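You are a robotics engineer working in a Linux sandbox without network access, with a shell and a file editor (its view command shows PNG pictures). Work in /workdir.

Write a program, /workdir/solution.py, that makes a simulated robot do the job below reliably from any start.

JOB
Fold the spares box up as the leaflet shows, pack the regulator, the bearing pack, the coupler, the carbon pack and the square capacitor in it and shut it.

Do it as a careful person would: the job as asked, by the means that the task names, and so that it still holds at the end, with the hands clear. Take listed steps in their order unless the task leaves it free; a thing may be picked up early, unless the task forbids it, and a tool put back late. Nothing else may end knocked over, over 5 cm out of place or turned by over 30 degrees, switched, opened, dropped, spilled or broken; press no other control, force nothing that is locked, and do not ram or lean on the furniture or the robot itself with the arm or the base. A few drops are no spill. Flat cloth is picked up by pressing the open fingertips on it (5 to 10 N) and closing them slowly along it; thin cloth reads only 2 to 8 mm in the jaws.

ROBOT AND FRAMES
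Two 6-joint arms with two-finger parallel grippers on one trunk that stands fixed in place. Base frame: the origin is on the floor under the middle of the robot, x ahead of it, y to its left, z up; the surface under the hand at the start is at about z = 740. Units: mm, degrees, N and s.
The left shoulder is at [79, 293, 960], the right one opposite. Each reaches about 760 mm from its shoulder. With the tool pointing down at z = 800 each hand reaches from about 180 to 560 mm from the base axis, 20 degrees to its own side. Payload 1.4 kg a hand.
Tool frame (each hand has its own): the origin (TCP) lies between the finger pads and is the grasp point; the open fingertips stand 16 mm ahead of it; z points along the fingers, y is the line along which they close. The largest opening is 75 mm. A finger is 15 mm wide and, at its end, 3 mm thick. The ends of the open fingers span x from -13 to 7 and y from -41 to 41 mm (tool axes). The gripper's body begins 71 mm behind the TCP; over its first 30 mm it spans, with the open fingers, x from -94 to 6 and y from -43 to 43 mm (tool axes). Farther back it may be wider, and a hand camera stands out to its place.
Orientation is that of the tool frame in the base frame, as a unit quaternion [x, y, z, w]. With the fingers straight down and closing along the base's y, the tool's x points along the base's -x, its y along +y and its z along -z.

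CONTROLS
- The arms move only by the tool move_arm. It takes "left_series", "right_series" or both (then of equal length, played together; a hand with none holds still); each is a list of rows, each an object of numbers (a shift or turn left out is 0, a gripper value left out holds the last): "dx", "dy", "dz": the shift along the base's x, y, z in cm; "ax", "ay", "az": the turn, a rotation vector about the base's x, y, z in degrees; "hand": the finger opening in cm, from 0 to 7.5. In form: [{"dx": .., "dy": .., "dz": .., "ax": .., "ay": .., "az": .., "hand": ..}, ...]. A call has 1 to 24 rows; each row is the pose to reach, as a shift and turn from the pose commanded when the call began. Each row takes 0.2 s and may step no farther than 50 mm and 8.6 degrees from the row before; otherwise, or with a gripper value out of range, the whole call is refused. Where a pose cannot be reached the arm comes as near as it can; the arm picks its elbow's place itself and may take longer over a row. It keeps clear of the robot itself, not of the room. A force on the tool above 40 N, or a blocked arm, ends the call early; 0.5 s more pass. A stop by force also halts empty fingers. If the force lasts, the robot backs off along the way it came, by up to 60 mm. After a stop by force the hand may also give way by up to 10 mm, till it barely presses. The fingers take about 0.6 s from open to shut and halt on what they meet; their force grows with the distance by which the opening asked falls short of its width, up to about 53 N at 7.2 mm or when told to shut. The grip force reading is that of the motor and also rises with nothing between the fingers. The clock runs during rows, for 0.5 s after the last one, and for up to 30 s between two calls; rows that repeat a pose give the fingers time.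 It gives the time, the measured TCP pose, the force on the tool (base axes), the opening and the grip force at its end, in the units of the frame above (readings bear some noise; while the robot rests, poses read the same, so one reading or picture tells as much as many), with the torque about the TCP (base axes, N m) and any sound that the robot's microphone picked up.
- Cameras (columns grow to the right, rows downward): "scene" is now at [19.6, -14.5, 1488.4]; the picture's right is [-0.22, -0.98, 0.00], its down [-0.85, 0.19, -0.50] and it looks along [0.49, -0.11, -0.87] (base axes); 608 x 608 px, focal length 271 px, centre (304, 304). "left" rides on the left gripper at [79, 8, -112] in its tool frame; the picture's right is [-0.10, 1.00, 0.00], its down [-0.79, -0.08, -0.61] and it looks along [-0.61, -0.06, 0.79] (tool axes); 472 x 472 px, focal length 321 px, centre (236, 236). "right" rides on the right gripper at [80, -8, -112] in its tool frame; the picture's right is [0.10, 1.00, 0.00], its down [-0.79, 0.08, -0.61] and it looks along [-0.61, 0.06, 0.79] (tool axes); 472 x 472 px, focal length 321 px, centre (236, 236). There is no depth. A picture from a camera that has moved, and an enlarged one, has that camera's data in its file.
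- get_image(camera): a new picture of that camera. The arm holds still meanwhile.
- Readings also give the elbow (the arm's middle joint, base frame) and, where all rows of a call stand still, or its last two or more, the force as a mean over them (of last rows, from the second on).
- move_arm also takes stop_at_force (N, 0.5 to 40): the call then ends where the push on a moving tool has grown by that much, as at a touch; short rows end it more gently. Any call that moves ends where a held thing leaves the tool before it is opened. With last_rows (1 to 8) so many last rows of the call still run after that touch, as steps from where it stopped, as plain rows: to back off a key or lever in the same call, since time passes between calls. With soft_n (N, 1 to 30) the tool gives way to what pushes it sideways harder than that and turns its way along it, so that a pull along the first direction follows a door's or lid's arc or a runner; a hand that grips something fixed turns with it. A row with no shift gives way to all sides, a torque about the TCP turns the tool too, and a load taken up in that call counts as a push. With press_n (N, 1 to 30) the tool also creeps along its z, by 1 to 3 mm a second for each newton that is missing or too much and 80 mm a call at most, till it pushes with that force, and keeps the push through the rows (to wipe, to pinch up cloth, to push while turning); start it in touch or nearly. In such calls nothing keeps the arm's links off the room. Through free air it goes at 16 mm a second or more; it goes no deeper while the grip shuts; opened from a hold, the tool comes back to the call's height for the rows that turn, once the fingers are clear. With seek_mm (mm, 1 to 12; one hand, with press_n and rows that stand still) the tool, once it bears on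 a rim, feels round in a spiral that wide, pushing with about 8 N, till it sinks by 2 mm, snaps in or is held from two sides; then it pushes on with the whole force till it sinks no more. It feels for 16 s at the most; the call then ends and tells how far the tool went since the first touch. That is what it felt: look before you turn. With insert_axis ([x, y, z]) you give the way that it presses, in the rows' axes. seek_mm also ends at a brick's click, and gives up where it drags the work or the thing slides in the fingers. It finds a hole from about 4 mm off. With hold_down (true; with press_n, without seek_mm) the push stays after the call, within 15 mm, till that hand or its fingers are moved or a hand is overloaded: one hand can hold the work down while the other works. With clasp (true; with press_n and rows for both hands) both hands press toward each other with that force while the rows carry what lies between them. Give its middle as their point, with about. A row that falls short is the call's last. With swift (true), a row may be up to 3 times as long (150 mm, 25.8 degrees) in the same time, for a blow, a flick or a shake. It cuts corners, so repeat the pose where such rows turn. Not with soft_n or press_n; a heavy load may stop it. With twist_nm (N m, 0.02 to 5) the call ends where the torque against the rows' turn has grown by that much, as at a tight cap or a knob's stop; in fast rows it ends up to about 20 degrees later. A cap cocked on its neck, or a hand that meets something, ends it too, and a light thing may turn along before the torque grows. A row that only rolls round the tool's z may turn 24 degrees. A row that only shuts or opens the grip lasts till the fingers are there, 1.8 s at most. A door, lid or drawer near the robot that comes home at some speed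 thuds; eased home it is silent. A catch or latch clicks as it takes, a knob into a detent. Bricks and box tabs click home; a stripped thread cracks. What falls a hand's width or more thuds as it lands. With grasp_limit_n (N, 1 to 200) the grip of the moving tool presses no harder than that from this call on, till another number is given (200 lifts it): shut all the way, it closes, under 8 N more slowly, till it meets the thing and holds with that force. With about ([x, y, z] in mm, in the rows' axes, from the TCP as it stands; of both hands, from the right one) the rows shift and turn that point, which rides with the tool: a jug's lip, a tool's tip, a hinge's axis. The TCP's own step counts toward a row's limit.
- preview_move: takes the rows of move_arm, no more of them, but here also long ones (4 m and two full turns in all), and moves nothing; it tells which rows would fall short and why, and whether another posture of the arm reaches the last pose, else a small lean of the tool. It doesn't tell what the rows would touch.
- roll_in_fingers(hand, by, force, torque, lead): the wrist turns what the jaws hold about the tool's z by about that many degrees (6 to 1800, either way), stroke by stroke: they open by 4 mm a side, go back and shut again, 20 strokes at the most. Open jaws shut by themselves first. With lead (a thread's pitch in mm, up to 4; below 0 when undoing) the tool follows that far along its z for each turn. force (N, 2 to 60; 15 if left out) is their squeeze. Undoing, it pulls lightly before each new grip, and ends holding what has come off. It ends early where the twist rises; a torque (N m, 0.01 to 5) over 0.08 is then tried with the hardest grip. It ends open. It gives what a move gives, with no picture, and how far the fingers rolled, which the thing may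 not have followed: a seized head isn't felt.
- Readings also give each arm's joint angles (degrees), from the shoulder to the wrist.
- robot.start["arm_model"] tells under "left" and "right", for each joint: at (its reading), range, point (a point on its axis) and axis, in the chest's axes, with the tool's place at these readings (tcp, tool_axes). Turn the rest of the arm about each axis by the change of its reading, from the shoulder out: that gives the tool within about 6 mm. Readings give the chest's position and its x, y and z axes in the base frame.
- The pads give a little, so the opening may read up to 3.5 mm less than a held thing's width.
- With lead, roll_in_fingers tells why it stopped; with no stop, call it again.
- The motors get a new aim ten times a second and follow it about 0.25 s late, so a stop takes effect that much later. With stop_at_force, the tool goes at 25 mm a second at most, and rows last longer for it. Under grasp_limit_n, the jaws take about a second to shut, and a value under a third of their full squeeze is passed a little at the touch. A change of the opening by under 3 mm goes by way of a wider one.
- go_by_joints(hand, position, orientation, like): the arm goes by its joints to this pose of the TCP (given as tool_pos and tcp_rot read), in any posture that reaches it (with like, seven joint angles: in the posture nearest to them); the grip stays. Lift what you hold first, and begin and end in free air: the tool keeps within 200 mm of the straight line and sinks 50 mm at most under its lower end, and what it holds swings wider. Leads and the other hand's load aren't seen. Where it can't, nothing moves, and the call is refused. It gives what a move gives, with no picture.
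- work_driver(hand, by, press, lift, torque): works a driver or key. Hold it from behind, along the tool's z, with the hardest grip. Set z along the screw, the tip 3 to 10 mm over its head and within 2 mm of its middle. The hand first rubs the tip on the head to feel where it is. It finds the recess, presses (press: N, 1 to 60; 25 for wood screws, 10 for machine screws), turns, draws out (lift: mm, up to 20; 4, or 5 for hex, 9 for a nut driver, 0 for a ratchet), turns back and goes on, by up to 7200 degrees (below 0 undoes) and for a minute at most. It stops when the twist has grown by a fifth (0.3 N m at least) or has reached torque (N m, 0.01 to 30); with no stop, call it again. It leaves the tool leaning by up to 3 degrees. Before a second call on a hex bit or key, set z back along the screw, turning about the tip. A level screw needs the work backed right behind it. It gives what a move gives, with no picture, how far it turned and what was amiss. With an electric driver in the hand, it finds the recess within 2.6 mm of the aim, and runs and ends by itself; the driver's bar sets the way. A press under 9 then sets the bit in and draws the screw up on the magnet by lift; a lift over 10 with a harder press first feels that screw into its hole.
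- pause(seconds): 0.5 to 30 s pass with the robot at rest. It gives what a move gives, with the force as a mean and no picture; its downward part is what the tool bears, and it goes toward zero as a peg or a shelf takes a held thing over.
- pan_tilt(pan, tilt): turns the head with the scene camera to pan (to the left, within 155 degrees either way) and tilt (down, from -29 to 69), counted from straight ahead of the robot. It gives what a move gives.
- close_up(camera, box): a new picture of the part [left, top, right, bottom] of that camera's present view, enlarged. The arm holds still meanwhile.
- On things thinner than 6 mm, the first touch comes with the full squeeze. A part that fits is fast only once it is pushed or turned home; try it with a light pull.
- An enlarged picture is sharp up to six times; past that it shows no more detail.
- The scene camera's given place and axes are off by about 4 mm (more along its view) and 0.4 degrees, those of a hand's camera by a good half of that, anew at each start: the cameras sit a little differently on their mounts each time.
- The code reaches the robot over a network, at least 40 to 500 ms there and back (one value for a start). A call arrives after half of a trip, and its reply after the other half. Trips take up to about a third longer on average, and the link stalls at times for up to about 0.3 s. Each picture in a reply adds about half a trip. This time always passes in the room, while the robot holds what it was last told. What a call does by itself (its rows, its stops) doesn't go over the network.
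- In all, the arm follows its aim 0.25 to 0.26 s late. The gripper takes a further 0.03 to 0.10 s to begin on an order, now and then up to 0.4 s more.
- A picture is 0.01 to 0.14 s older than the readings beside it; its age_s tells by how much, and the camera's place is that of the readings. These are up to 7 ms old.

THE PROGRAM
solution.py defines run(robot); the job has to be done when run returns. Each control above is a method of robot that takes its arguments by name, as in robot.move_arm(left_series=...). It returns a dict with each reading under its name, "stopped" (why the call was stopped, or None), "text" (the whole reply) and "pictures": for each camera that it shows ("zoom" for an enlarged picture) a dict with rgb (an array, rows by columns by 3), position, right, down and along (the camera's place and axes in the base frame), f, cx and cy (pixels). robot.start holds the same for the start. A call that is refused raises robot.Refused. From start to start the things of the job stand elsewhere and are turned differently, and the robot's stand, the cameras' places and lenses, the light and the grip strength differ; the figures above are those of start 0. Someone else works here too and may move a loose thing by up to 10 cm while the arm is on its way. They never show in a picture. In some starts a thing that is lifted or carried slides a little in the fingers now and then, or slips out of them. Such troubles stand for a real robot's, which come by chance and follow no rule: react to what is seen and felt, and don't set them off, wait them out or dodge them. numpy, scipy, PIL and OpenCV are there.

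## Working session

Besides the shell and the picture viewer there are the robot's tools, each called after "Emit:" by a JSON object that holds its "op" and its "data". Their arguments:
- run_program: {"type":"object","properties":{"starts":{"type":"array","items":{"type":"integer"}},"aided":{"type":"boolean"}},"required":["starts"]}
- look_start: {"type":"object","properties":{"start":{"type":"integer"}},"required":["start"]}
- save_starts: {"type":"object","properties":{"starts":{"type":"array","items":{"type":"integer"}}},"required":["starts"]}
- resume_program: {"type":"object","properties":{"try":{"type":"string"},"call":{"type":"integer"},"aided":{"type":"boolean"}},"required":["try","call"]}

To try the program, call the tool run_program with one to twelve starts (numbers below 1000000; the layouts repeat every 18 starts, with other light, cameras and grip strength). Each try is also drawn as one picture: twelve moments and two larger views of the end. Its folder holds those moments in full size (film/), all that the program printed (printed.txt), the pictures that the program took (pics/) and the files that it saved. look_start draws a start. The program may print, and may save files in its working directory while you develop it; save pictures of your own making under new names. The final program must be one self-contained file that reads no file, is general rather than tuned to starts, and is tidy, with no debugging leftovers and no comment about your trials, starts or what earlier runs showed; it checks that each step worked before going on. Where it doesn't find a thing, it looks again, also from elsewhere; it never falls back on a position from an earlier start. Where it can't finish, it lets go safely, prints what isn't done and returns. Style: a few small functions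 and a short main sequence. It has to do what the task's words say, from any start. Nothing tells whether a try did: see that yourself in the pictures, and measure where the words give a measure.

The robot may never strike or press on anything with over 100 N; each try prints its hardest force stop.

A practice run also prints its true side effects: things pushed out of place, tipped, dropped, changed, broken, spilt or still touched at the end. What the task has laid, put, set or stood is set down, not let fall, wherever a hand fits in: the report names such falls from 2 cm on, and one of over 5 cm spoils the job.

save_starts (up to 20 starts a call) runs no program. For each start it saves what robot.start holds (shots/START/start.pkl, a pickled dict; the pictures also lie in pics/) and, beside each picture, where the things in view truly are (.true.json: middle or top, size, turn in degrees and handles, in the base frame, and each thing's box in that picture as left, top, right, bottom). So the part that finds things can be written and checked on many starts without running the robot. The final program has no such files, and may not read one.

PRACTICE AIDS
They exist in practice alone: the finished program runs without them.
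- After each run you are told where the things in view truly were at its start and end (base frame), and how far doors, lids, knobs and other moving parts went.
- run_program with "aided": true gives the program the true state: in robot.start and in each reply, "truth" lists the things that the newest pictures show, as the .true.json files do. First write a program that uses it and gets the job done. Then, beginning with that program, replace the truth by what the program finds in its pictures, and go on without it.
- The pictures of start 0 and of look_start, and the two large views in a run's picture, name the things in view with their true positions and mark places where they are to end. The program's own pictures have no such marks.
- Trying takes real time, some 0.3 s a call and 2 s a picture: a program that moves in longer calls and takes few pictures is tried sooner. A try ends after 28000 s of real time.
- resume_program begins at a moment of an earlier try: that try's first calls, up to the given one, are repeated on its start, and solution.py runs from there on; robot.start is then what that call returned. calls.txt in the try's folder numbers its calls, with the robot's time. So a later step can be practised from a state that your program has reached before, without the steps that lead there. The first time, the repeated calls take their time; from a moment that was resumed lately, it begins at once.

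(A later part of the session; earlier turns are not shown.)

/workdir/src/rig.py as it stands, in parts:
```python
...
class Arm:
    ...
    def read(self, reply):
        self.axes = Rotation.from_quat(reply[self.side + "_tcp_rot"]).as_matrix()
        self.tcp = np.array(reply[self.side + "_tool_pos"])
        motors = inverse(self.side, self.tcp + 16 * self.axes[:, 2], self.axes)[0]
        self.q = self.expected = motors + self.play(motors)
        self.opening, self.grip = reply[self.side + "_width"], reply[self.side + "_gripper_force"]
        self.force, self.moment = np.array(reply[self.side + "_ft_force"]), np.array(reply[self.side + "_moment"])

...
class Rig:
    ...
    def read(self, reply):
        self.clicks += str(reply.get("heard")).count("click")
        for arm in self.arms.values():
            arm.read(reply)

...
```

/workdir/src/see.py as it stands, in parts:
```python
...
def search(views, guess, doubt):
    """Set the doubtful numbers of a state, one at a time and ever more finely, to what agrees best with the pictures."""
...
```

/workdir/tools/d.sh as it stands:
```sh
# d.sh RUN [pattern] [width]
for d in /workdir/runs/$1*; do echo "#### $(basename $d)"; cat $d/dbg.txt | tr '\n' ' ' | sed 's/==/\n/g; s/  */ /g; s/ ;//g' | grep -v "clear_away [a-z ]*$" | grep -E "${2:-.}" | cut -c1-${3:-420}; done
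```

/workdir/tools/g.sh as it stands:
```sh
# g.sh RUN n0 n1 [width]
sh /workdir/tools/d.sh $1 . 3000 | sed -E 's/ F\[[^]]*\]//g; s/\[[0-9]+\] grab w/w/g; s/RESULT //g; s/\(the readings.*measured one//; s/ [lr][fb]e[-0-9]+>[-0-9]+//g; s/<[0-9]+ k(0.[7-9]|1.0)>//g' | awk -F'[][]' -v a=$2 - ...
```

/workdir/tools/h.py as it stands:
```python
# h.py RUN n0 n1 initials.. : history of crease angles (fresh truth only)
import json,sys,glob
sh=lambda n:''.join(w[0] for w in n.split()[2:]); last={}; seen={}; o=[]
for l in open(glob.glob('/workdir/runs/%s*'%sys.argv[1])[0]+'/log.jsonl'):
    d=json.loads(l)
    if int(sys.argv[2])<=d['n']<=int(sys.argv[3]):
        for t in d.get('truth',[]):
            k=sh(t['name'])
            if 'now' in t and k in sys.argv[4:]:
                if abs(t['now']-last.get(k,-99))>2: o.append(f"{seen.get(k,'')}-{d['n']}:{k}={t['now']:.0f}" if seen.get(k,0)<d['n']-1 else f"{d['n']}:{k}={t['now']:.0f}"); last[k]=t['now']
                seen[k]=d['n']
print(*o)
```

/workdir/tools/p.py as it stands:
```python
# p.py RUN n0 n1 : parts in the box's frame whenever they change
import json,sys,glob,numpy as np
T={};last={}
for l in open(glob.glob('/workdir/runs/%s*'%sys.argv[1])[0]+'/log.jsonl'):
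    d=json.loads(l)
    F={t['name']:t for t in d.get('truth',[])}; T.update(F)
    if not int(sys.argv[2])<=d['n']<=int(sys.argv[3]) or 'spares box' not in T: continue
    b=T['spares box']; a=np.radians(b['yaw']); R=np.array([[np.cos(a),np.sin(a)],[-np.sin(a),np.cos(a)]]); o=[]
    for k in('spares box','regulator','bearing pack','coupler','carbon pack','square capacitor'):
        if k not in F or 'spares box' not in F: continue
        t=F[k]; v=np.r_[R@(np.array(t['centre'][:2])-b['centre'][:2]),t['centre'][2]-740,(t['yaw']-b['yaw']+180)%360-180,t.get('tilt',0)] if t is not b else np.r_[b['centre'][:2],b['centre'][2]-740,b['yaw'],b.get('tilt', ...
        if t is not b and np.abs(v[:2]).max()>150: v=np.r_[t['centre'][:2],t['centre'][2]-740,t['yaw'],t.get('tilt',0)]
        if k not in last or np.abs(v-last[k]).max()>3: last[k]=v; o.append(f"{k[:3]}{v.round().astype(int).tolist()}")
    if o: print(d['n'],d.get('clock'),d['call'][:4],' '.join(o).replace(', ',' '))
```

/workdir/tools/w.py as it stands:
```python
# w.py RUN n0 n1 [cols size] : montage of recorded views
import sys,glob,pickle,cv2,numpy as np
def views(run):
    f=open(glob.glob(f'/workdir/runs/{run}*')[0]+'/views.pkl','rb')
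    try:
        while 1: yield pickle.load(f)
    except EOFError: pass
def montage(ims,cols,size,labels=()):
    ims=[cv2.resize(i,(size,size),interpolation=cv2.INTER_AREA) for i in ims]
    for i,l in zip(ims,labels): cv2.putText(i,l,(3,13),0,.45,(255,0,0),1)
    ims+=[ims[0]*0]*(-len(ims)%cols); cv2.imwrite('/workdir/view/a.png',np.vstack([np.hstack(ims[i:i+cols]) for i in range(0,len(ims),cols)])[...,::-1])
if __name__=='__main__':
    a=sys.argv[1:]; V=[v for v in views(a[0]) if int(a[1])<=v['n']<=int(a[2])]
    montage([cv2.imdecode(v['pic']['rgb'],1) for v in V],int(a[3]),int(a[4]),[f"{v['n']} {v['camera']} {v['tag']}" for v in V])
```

View /workdir/view/a.png

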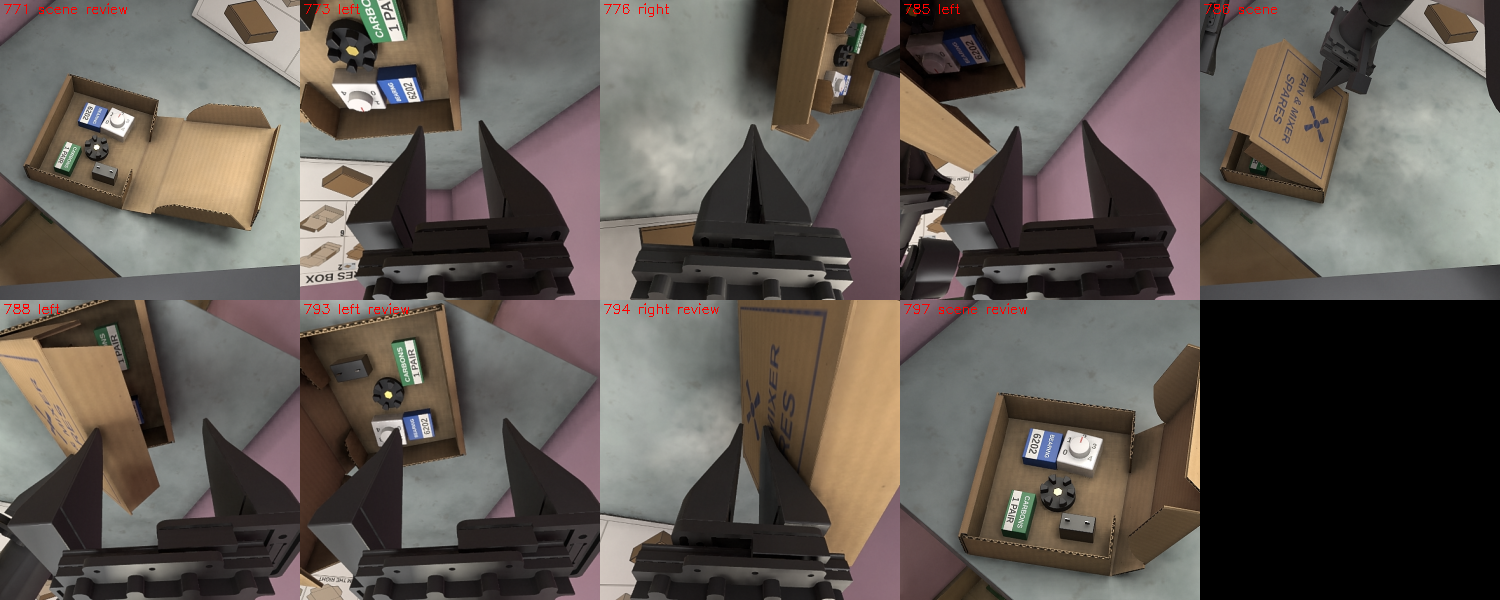

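```bash
cd /workdir; head -1 runs/086_start20/dbg.txt | cut -c1-300; sh tools/g.sh 086_start20 760 790 330; sh tools/g.sh 086_start19 800 840 330; python3 tools/p.py 086_start19 808 830 | cut -c1-60 | tail -5; sh tools/g.sh 086_start21 380 420 420; sh tools/g.sh 086_start21 454 690 900
```

```text
squ 0.83 [2 4 0]; car 0.79 [ 2  6 -1]; cou 0.69 [ 4  4 -6]; bea 0.77 [1 2 0]; reg 0.72 [2 6 0]; [-0.   0.7  0.5  1.  -0.5  1.5] [ 1.   2.7 -0.9 -0.  -0.9  0. ] [-1.4 -1.7 -2.4] ; [-0.   0.7  0.4  2.3 -0.5 -2.8] [ 9.5  0.4 -0.3 -0.  -0.9  0. ] [1.7 0.1 2.8] ; 
 [762] pack regulator [763] box [343, -119, 5] plan l14 le=22 sp=30 tu=0 tw=0 | l9 le=22 sp=8 ti=0 tu=270 tw=0 go=0 the regulator is not under the hand reg 0.47 [ 227 -444 40]; 
 [771] pack regulator [772] box [343, -119, 5] plan r-56 le=36 sp=30 tu=270 tw=24 ti=20 sh=0 | r-56 le=36 sp=30 tu=270 tw=24 ti=20 sh=0 the regulator is out of reach reg 0.47 [ 227 -444 40]; 
 [776] pack regulator [777] box [343, -119, 5] plan r-56 le=36 sp=30 tu=270 tw=24 ti=20 sh=0 | r-56 le=36 sp=30 tu=270 tw=24 ti=20 sh=0 the regulator is out of reach reg 0.46 [ 227 -444 40]; 
 [781] pack regulator [782] box [343, -119, 5] plan r-56 le=36 sp=30 tu=270 tw=24 ti=20 sh=0 | r-56 le=36 sp=30 tu=270 tw=24 ti=20 sh=0 the regulator is out of reach reg 0.47 [ 227 -444 40]; 
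 [786] pack regulator [787] box [343, -119, 5] plan r-56 le=36 sp=30 tu=270 tw=24 ti=20 sh=0 | r-56 le=36 sp=30 tu=270 tw=24 ti=20 sh=0 the regulator is out of reach reg 0.47 [ 227 -444 40]; 
 [806] pack carbon pack [807] box [318, 47, -165] plan l8 le=43 sp=30 tu=270 tw=24 ti=20 sh=10 | l20 le=43 sp=8 ti=20 tu=45 go=3 h0.62 [ 5 -2 0]; h0.65 [ 5 -3 0]; w0 the carbon pack is not in the jaws car 0.60 [10 -2 0]; 
 [817] pack carbon pack [818] box [318, 47, -165] plan l-2 le=55 sp=30 tu=0 tw=-40 ti=-20 sh=10 | l20 le=55 sp=8 ti=-20 tu=90 go=8 h0.62 [ 7 1 -4]; h0.71 [ 7 1 -4]; w27 w0 the carbon pack is not in the jaws car 0.43 [ 6 -4 -2]; END Trouble('the carbon pack is not to be seen') [('pack_parts', 1847), ('handle', 1792), ('locate', 9
808 2008.4 move spa[318 47 1 -165 0] reg[-46 38 19 87 0] bea
813 2017.8 move car[453 608 10 -39 0]
825 2046.9 move car[454 612 10 -25 0]
826 2049.1 move car[429 616 10 10 0]
 [381] push_ear right back ear 
 [381] clear_away coupler plan r11 le=36 sp=30 tu=30 tw=0 ti=-20 sh=0 | r18 le=36 sp=8 ti=-20 tu=255 go=0 h0.63 [ 4 -1 -10]; h0.63 [ 6 0 -10]; w41 w41 w40 h0.60 [ 8 0 -2]; 
 [395] clear_away square capacitor plan r20 le=43 sp=30 tu=0 tw=0 ti=0 sh=0 | r20 le=43 sp=8 ti=0 tu=225 go=2 h0.82 [4 0 0]; h0.81 [4 0 0]; w20 w20 w20 the right arm was stopped: stopped in row 2 (right hand): the force on the tool passed its limit at 40 N  squ 0.75 [ 4 -4 1]; 
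 [413] clear_away carbon pack <416 k0.5 > [423] box [461, -19, 135] rs=87 plan r6 pe=155 fi=-30 la=-140 le=12 sw=0 | l12 x=50 y=-110 ro=0 le=15 sw=-20 [432] ear w0 g46 at[52 33 16] dp[ 5 -5 3] box [461, -19, 135] rbe=162 rs=78 [441] box [461, -19, 135] rbe=92 
 [454] snap wall top [462] box [400, -57, 135] [471] box [301, -58, 145] ls=81 plan l12 al=10 fl=0 sk=-7 | r16 x=-50 y=15 ro=80 le=15 sw=0 [484] guide w45 g0 at[ -9 -102 28] dp[ 1 -1 1] box [301, -58, 145] fw=36 iw=2 27/2 13/9 18/13 22/21 21/40 25/65 24/78 24/89 20/102 [501] box [301, -61, 146] fw=8 lfe=88 wt=59 
 [501] raise_wall front wall plan l16 al=10 fl=0 sk=-12 | r6 x=-50 y=15 ro=-80 le=0 sw=0 [523] guide w75 g0 at[ 3 -57 41] dp[ 12 5 -23] box [296, -69, 147] fw=48 rfe=96 rs=86 wt=57 [530] box [296, -69, 147] 
 [530] roll_wall wall top [538] box [319, -61, 136] plan l16 al=-10 fl=0 sk=-12 | r9 x=-50 y=15 ro=-80 le=15 sw=0 [566] guide w48 g1 at[ 10 -63 46] dp[0 2 2] box [319, -61, 136] fw=91 iw=13 lfe=103 ls=84 wt=69 LEFT TOOL [579] guide w27 g3 at[ 15 -69 16] dp[ 5 1 -2] box [314, -58, 136] tilt1 fw=88 iw=55 lfe=90 ls=90 rfe=90 rs=90 wt=97 LEFT TOOL [582] home w27 g4 at[ 14 -69 13] dp[ 4 6 -3] box [312, -58, 135] iw=61 [583] home w23 g16 at[ 13 -69 15] dp[ 3 10 -2] box [312, -59, 135] tilt1 fw=91 iw=74 lfe=92 ls=90 rfe=92 wt=87 [584] home w18 g20 at[ 14 -71 16] dp[ 4 11 -1] box [311, -60, 135] tilt1 iw=92 wt=76 [585] home w11 g12 at[ 14 -73 16] dp[ 4 12 -1] box [310, -61, 134] tilt1 iw=109 lfe=91 ls=88 rfe=91 wt=69 [586] home w10 g28 at[ 13 -73 16] dp[ 3 12 -2] box [310, -61, 134] tilt1 wt=71 [587] home w9 g28 at[ 13 -80 15] dp[ 3 -2 -4] box [316, -56, 135] tilt1 lfe=90 rfe=90 wt=70 [588] home
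 [593] roll_wall wall top plan l16 al=-10 fl=0 sk=-12 | r5 x=-50 y=15 ro=-80 le=15 sw=0 <599 k0.9 wt52>104 iw56>0 ls78>87> [615] guide w48 g0 at[ 10 -62 49] dp[1 2 4] box [313, -65, 135] fw=81 iw=49 lbe=87 lfe=106 ls=78 wt=44 [629] guide w33 g38 at[ 10 -62 31] dp[ 1 7 13] box [312, -67, 135] fw=91 iw=113 lfe=105 ls=92 rbe=91 rfe=97 wt=10 [630] home w32 g29 at[ 10 -60 34] dp[ 0 15 18] box [312, -67, 135] iw=112 lfe=103 wt=14 [631] home w32 g28 at[ 11 -61 33] dp[ 1 18 16] box [312, -67, 135] iw=113 lfe=102 rfe=96 wt=15 [632] home w29 g28 at[ 11 -64 33] dp[ 1 18 15] box [312, -67, 135] iw=116 lfe=99 rfe=95 rs=88 wt=17 [633] home w24 g22 at[ 11 -66 33] dp[ 1 19 15] box [312, -67, 135] iw=121 lfe=97 rfe=93 wt=18 [634] home w19 g27 at[ 11 -68 33] dp[ 1 16 15] box [312, -67, 135] lfe=95 rfe=92 wt=26 [635] home w9 g29 at[ 9 -75 19] dp[-1 3 0] box [314, -65, 134] tilt2 iw=118 lfe=90 ls=88 rfe=90 
 [641] roll_wall wall top plan l17 al=-10 fl=0 sk=-12 | r7 x=-50 y=15 ro=-80 le=15 sw=0 <647 k0.6 wt37>101 iw71>0> [661] guide w48 g0 at[ 10 -63 46] dp[0 1 1] box [333, -37, 140] fw=82 iw=67 ls=81 rs=87 wt=34 [675] guide w43 g59 at[ 12 -70 18] dp[2 0 1] box [332, -38, 139] fw=75 iw=116 lfe=88 ls=89 rs=89 wt=5 [676] home w43 g31 at[ 11 -69 16] dp[0 6 0] box [333, -38, 139] fw=80 lfe=92 ls=91 rfe=92 rs=91 wt=11 [677] home w43 g31 at[ 11 -70 15] dp[ 1 9 -1] box [333, -38, 139] lfe=90 rfe=91 [678] home w43 g31 at[ 11 -71 16] dp[ 1 10 -2] box [333, -37, 139] rfe=89 [679] home w43 g31 at[ 11 -78 16] dp[ 1 7 -2] box [338, -32, 139] iw=114 [680] home w43 g31 at[ 11 -78 15] dp[ 1 6 -2] box [338, -31, 139] wt=12 [681] home w43 g31 at[ 12 -77 17] dp[ 2 2 -1] box [338, -31, 139] tilt1 fw=77 lfe=89 rs=90 wt=9 [682] home w43 g31 at[ 12 -77 18] dp[ 2 1 -1] box [338, -30, 139] fw=74 ls=89 wt=8 [683] sof
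```

```bash
cd /workdir; python3 tools/h.py 086_start21 582 595 fw wt iw; for s in 30 19 20 23 18; do echo "# $s"; awk '/^== /{p=/roll_wall/} p' runs/086_start$s/dbg.txt | sed -E 's/ F\[[^]]*\]//; s/box \[[^]]*\]//; s/ [lr]([fb]e|s)=[-0-9]+//g; s/ +/ /g; s/at\[ ?[-0-9]+/[/; s/dp\[ ?[-0-9]+/[/; s/^\[[0-9]+\] (home|guide)//' | tr '\n' ';' | cut -c1-1300; echo; done; python3 tools/w.py 086_start20 763 771 4 330
```

```text
-582:iw=61 -582:fw=89 -582:wt=97 583:iw=74 583:wt=87 584:iw=92 584:wt=76 585:iw=109 585:wt=69 586:wt=71 590:iw=60 590:wt=56 590:fw=53
# 30
== [419] roll_wall wall top plan l12 al=-10 fl=0 sk=-24 | r8 x=-50 y=15 ro=0 le=15 sw=20; w48 g0 [ -62 47] [ 2 2] fw=90 iw=6 wt=78;wall top: the left arm was stopped: stopped in row 1 (left hand): the arm was blocked; the commanded pose is now the measured one;<463 k0.9 wt61>88 iw33>0 lbe87>100> [463] RESULT fw=52 iw=33 wt=61;;== [463] roll_wall wall top plan l12 al=-10 fl=0 sk=-24 | r7 x=50 y=15 ro=-80 le=15 sw=0;<468 k0.8 wt61>88 iw33>0> [490] guide w48 g0 [ -62 46] [ 2 0] fw=87 iw=35 wt=60; w27 g2 [ -69 19] [ 1 1] tilt1 fw=88 iw=60 wt=94; w28 g9 [ -72 14] [ 4 -3] fw=90 iw=68 wt=91; w24 g16 [ -73 15] [ 6 -3] iw=80 wt=82; w18 g17 [ -74 17] [ 7 -1] tilt1 iw=98 wt=72; w12 g17 [ -77 16] [ 8 -3] tilt1 iw=110 wt=69; w11 g27 [ -78 16] [ 7 -3] iw=111; w9 g27 [ -79 14] [ -1 -6] ; w9 g27 [ -81 14] [ -3 -6] tilt3 ;[511] soft w10 g12 [ -82 14] [ 0 -6] iw=102 wt=79;[516] RESULT fw=90 iw=100;;

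# 19
== [435] roll_wall wall top plan l15 al=-10 fl=0 sk=12 | r4 x=50 y=15 ro=-80 le=15 sw=0; w48 g0 [ -64 44] [ 0 0] fw=85 iw=6 wt=90; w30 g6 [ -72 18] [ -2 1] fw=88 iw=54 wt=97; w28 g9 [ -69 14] [ 7 -3] iw=63 wt=96; w24 g15 [ -69 17] [ 9 -1] tilt1 fw=91 iw=79 wt=83; w18 g17 [ -71 19] [ 10 1] tilt2 iw=95 wt=74;LEFT TOOL ; [477] home w11 g9 [ -73 20] [ 12 1] iw=108; w11 g28 [ -75 20] [ 10 2] ; w9 g27 [ -75 18] [ 4 -1] tilt2 ; w9 g26 [ -76 18] [ 2 -2] tilt5 wt=73;[481] soft w9 g11 [ -75 18] [ 7 -1] iw=104 wt=76; SOUND 482 heard click, click;<486 k0.9 wt80>69 iw98>0> [486] RESULT fw=90 iw=98 wt=80;;== [486] roll_wall wall top plan l13 al=-10 fl=0 sk=12 | r3 x=50 y=15 ro=-80 le=15 sw=0;<491 k0.9 iw98>0> [506] guide w48 g0 [ -64 44] [ 0 0] ; w27 g0 [ -70 18] [ 0 1] ; w28 g1 [ -70 7] [ 5 -10] ; w22 g0 [ -76 6] [ 3 -11] wt=81; w16 g2 [ -82 8] [ 0 -10] tilt1 iw=98; w11 g7 [ -79 11] [ 5 -7] tilt2 fw=90 wt=82; w9 g29 [ -78 15] [ 7 -4] tilt3 ; w9 g35 [ -82 5] [ -4 -13] iw=98; w9 g34 [ -84 5] [ -7 -13] tilt3 fw=90;[521] soft w9 g35 [ -77 8] [ 5 -11] tilt1 fw=90;[526] RESULT fw=89 iw=97;;

# 20
== [454] roll_wall wall top plan r11 al=10 fl=180 sk=12 | l4 x=50 y=15 ro=80 le=15 sw=0; w48 g0 [ -64 43] [ 0 -1] fw=89 iw=7 wt=86; w28 g0 [ -71 17] [ -1 0] iw=55 wt=97; w28 g14 [ -73 14] [ 2 -3] fw=91 iw=69 wt=90; w23 g14 [ -74 14] [ 4 -3] iw=86 wt=79; w17 g10 [ -76 14] [ 5 -4] iw=103 wt=70; w12 g16 [ -78 13] [ 7 -4] iw=110; w12 g27 [ -78 14] [ 7 -4] ; w9 g26 [ -77 13] [ 2 -6] tilt1; w9 g27 [ -78 13] [ 0 -7] tilt4 ;[500] soft w10 g10 [ -77 12] [ 4 -6] iw=104 wt=77;[504] RESULT fw=90 iw=100 wt=78;;

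# 23
== [438] roll_wall wall top plan l20 al=-10 fl=0 sk=0 | r9 x=50 y=15 ro=-80 le=15 sw=0; w48 g0 [ -64 44] [ 0 0] fw=87 iw=5 wt=86;LEFT TOOL ; LEFT TOOL ; [479] guide w28 g3 [ -67 25] [ 3 10] tilt3 fw=89 iw=60 wt=97; w28 g5 [ -67 13] [ 8 -1] tilt3 ; w24 g19 [ -68 14] [ 11 -1] tilt4 fw=90 iw=74 wt=88; w18 g15 [ -72 16] [ 9 0] tilt4 iw=95 wt=74; SOUND 483 heard click, click;LEFT TOOL ; [484] home w10 g2 [ -75 15] [ 9 -1] tilt4 iw=100 wt=80; w9 g32 [ -76 14] [ 9 -2] tilt4 ; w9 g31 [ -82 4] [ -3 -13] ; w9 g31 [ -87 4] [ -9 -14] tilt2 ;[488] soft w9 g31 [ -80 7] [ 2 -10] tilt1 ;[492] RESULT iw=99;;

# 18
== [417] roll_wall wall top plan r20 al=10 fl=180 sk=0 | l4 x=50 y=15 ro=80 le=15 sw=0;<423 k1.0 ls83>76> [443] guide w48 g0 [ -63 44] [ 1 1] fw=88 iw=6 wt=85; w27 g2 [ -69 16] [ 1 0] iw=55 wt=98; w28 g8 [ -69 13] [ 6 -2] fw=89 iw=61 wt=97; w23 g18 [ -70 15] [ 9 -1] fw=91 iw=82 wt=81; w18 g12 [ -72 15] [ 10 -1] tilt1 iw=98 wt=72; w11 g12 [ -74 15] [ 10 -2] tilt1 iw=108; w10 g27 [ -75 17] [ 10 0] tilt1 ; w9 g27 [ -78 13] [ 1 -5] ; w9 g27 [ -80 13] [ -3 -5] tilt3 ;[461] soft w9 g12 [ -78 13] [ 4 -4] iw=104 wt=76; SOUND 462 heard click, click;[465] RESULT fw=90 iw=98 wt=81;;
```

View /workdir/view/a.png

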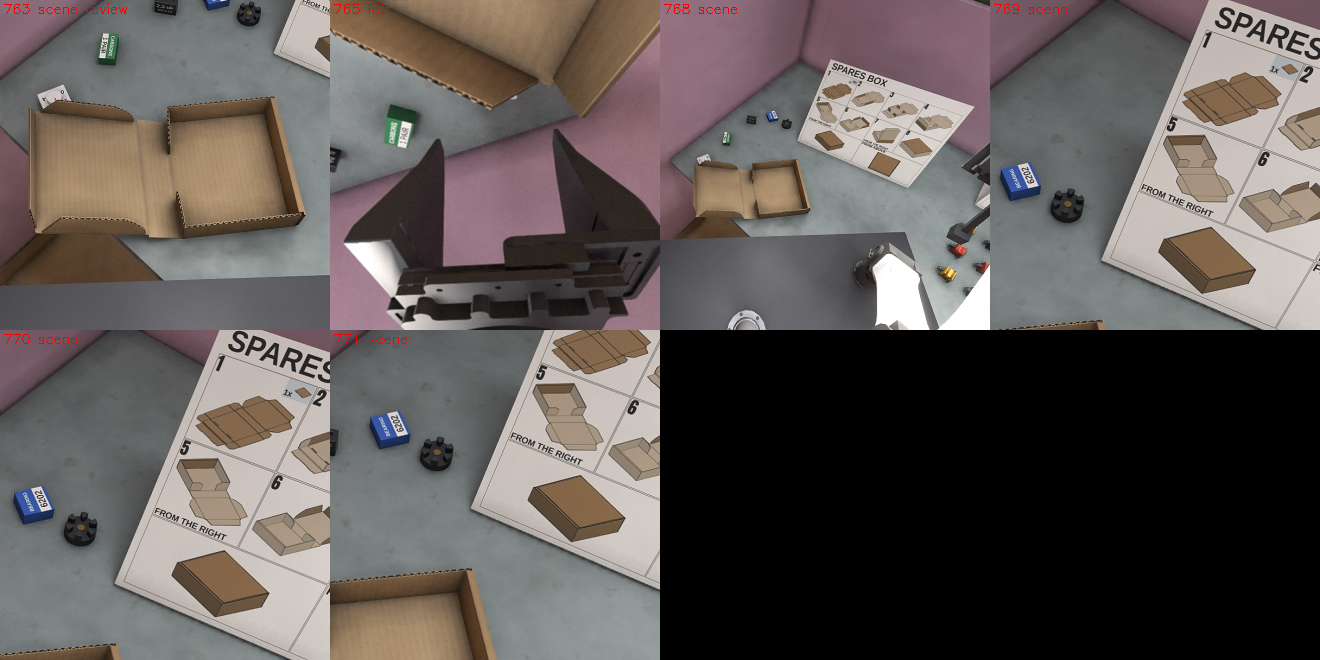

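```bash
cd /workdir; cat > tools/picks.py <<'E'
import re,glob,sys,collections
ok=collections.Counter()
for f in sorted(glob.glob('/workdir/runs/%s*/dbg.txt'%sys.argv[1])):
    for b in open(f).read().split('\n== '):
        m=re.match(r'\[(\d+)\] (pack|clear_away) (\w\w\w).*?plan (\w-?\d+) le=(-?\d+) sp=30 tu=(\d+) tw=(-?\d+)(?: ti=(-?\d+) sh=(\d+))?',b,re.S)
        if not m: continue
        w=re.findall(r' w(\d+)',b[m.end():].split('\n[')[0])[:3]; e=re.search(r'not in the jaws|not under|has moved|was stopped|out of reach',b)
        if not e and int(m[5])<45 and abs(int(m[7]))<10 and m[8] in(None,'0') and m[9] in (None,'0'): ok[m[3]]+=1
        else: print(f[14:26].replace('_start','/').split('/d')[0],*[x for x in m.groups() if x not in(None,'pack','clear_away')],'w',*w,e[0][-6:] if e else 'OK',end=' | ')
print(ok)
E
python3 tools/picks.py 08; sh tools/g.sh 086_start30 790 850 330
```

```text
082/12/ 40 car l16 22 0 -8 20 0 w 28 28 28 OK | 082/12/ 824 reg r15 43 0 -16 0 10 w 44 44 44 OK | 082/12/ 838 reg r18 12 0 0 w  moved | 082/12/ 873 cou r6 55 30 0 20 10 w 41 41 41 OK | 082/12/ 911 squ l17 43 0 -24 0 0 w 20 20 20 OK | 082/2 54 car l15 22 180 -16 -20 0 w 28 28 28 OK | 082/2 68 bea r17 30 0 0 20 0 w 41 41 41 OK | 082/7 41 car r18 30 0 16 0 0 w 27 27 27 OK | 082/7 83 bea l13 30 0 32 0 10 w 39 39 39 OK | 082/7 330 reg r17 22 270 16 0 0 w 44 44 44 OK | 082/7 342 cou r17 36 40 0 20 0 w 34 34 34 OK | 082/7 415 cou r12 43 70 0 0 10 w 39 39 39 OK | 082/7 429 bea l15 36 0 0 0 5 w 39 39 39 OK | 083/1 691 reg l8 30 0 24 -20 0 w  moved | 083/1 736 cou l10 43 90 0 0 10 w 38 38 38 OK | 083/1 765 car l13 43 270 24 0 10 w  moved | 083/1 782 car l14 43 270 24 0 10 w 0 e jaws | 083/1 795 car l-8 55 90 8 0 10 w  moved | 083/1 810 car l-7 55 90 8 0 10 w  under | 083/1 819 car l-8 55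 90 8 0 10 w  under | 083/1 832 car l-8 55 90 8 0 10 w  under | 083/12/ 40 car l16 22 0 -8 20 0 w 28 28 28 OK | 083/2 54 car l15 22 180 -16 -20 0 w 28 28 28 OK | 083/2 68 bea r17 30 0 0 20 0 w 40 40 40 OK | 083/2 924 cou r7 30 10 0 w topped | 083/2 961 squ r15 43 270 32 0 5 w 42 42 42 OK | 083/2 976 squ l18 22 180 0 w 8 e jaws | 083/3 52 reg r19 30 270 8 0 0 w 16 0 e jaws | 083/3 67 reg r17 30 270 16 0 0 w 45 45 45 OK | 083/3 412 cou r14 36 60 0 20 10 w 39 39 39 OK | 083/3 426 squ r20 43 0 0 0 0 w  moved | 083/7 42 car r18 30 0 16 0 0 w 27 27 27 OK | 083/7 84 bea l13 30 0 32 0 10 w 42 42 42 OK | 083/7 336 cou r17 36 20 0 20 0 w 39 39 39 OK | 083/7 350 reg r18 22 270 16 0 0 w 44 44 44 OK | 083/7 421 bea l7 30 0 16 0 10 w 40 40 40 OK | 083/7 723 bea r10 12 180 32 20 0 w 55 55 55 OK | 086/18/ 683 reg r17 43 0 -24 0 0 w 44 44 44 OK | 086/18/ 745 car l9 43 180 40 -20 10 w 27 27 27 OK | 086/19/ 775 cou l12 43 90 0 0 10 w 38 38 38 OK | 086/19/ 806 car l8 43 270 24 20 10 w 0 e jaws | 086/19/ 817 car l-2 55 0 -40 -20 10 w 27 0 e jaws | 086/20/ 56 bea r18 43 270 16 0 0 w 42 42 41 OK | 086/20/ 762 reg l14 22 0 0 w  under | 086/20/ 771 reg r-56 36 270 24 20 0 w  reach | 086/20/ 776 reg r-56 36 270 24 20 0 w  reach | 086/20/ 781 reg r-56 36 270 24 20 0 w  reach | 086/20/ 786 reg r-56 36 270 24 20 0 w  reach | 086/20/ 791 reg r-56 36 270 24 20 0 w  reach | 086/21/ 54 reg r20 30 270 0 0 0 w  moved | 086/21/ 381 cou r11 36 30 0 -20 0 w 41 41 40 OK | 086/21/ 395 squ r20 43 0 0 0 0 w 20 20 20 topped | 086/23/ 739 squ l7 43 0 8 -20 10 w 19 19 19 OK | 086/30/ 42 car l16 22 0 -8 20 0 w 28 28 28 OK | 086/30/ 760 reg r18 43 0 -16 0 0 w 44 44 44 OK | 086/30/ 792 bea l6 22 0 0 w 40 0 e jaws | 086/30/ 822 cou r14 55 20 0 20 10 w topped | 086/30/ 836 cou r11 55 30 0 20 10 w 41 41 41 OK | 086/30/ 885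 squ l17 43 0 -16 0 0 w 19 19 19 OK | Counter({'cou': 17, 'squ': 12, 'reg': 12, 'bea': 11, 'car': 10})
 [792] pack bearing pack [793] box [437, -57, 155] plan l6 le=22 sp=30 tu=0 tw=0 | l9 le=22 sp=8 ti=0 tu=180 tw=0 go=0 h0.81 [8 1 1]; h0.78 [ 8 0 -3]; w40 LEFT TOOL w0 the bearing pack is not in the jaws bea 0.81 [ 5 -1 0]; 
 [807] pack bearing pack [808] box [437, -57, 155] plan l10 le=30 sp=30 tu=0 tw=0 | l7 le=30 sp=8 ti=0 tu=180 tw=0 go=0 h0.80 [8 1 0]; h0.77 [8 1 0]; w40 w40 w40 h0.64 [ 9 -3 0]; 
 [822] pack coupler [823] box [440, -55, 154] bw=23 plan r14 le=55 sp=30 tu=20 tw=0 ti=20 sh=10 | r20 le=55 sp=8 ti=20 tu=270 go=4 h0.63 [ 2 -4 -44]; h0.64 [ 3 -4 -44]; the right arm was stopped: stopped in row 8 (right hand): the force on the tool passed its limit at 40 N  cou 0.70 [ 5 -3 -44]; 
 [836] pack coupler [837] box [440, -55, 154] plan r11 le=55 sp=30 tu=30 tw=0 ti=20 sh=10 | r20 le=55 sp=8 ti=20 tu=285 go=8 h0.63 [ 5 -2 -44]; h0.64 [ 4 -2 -44]; w41 w41 w41 h0.64 [ 3 -1 -2]; 
```

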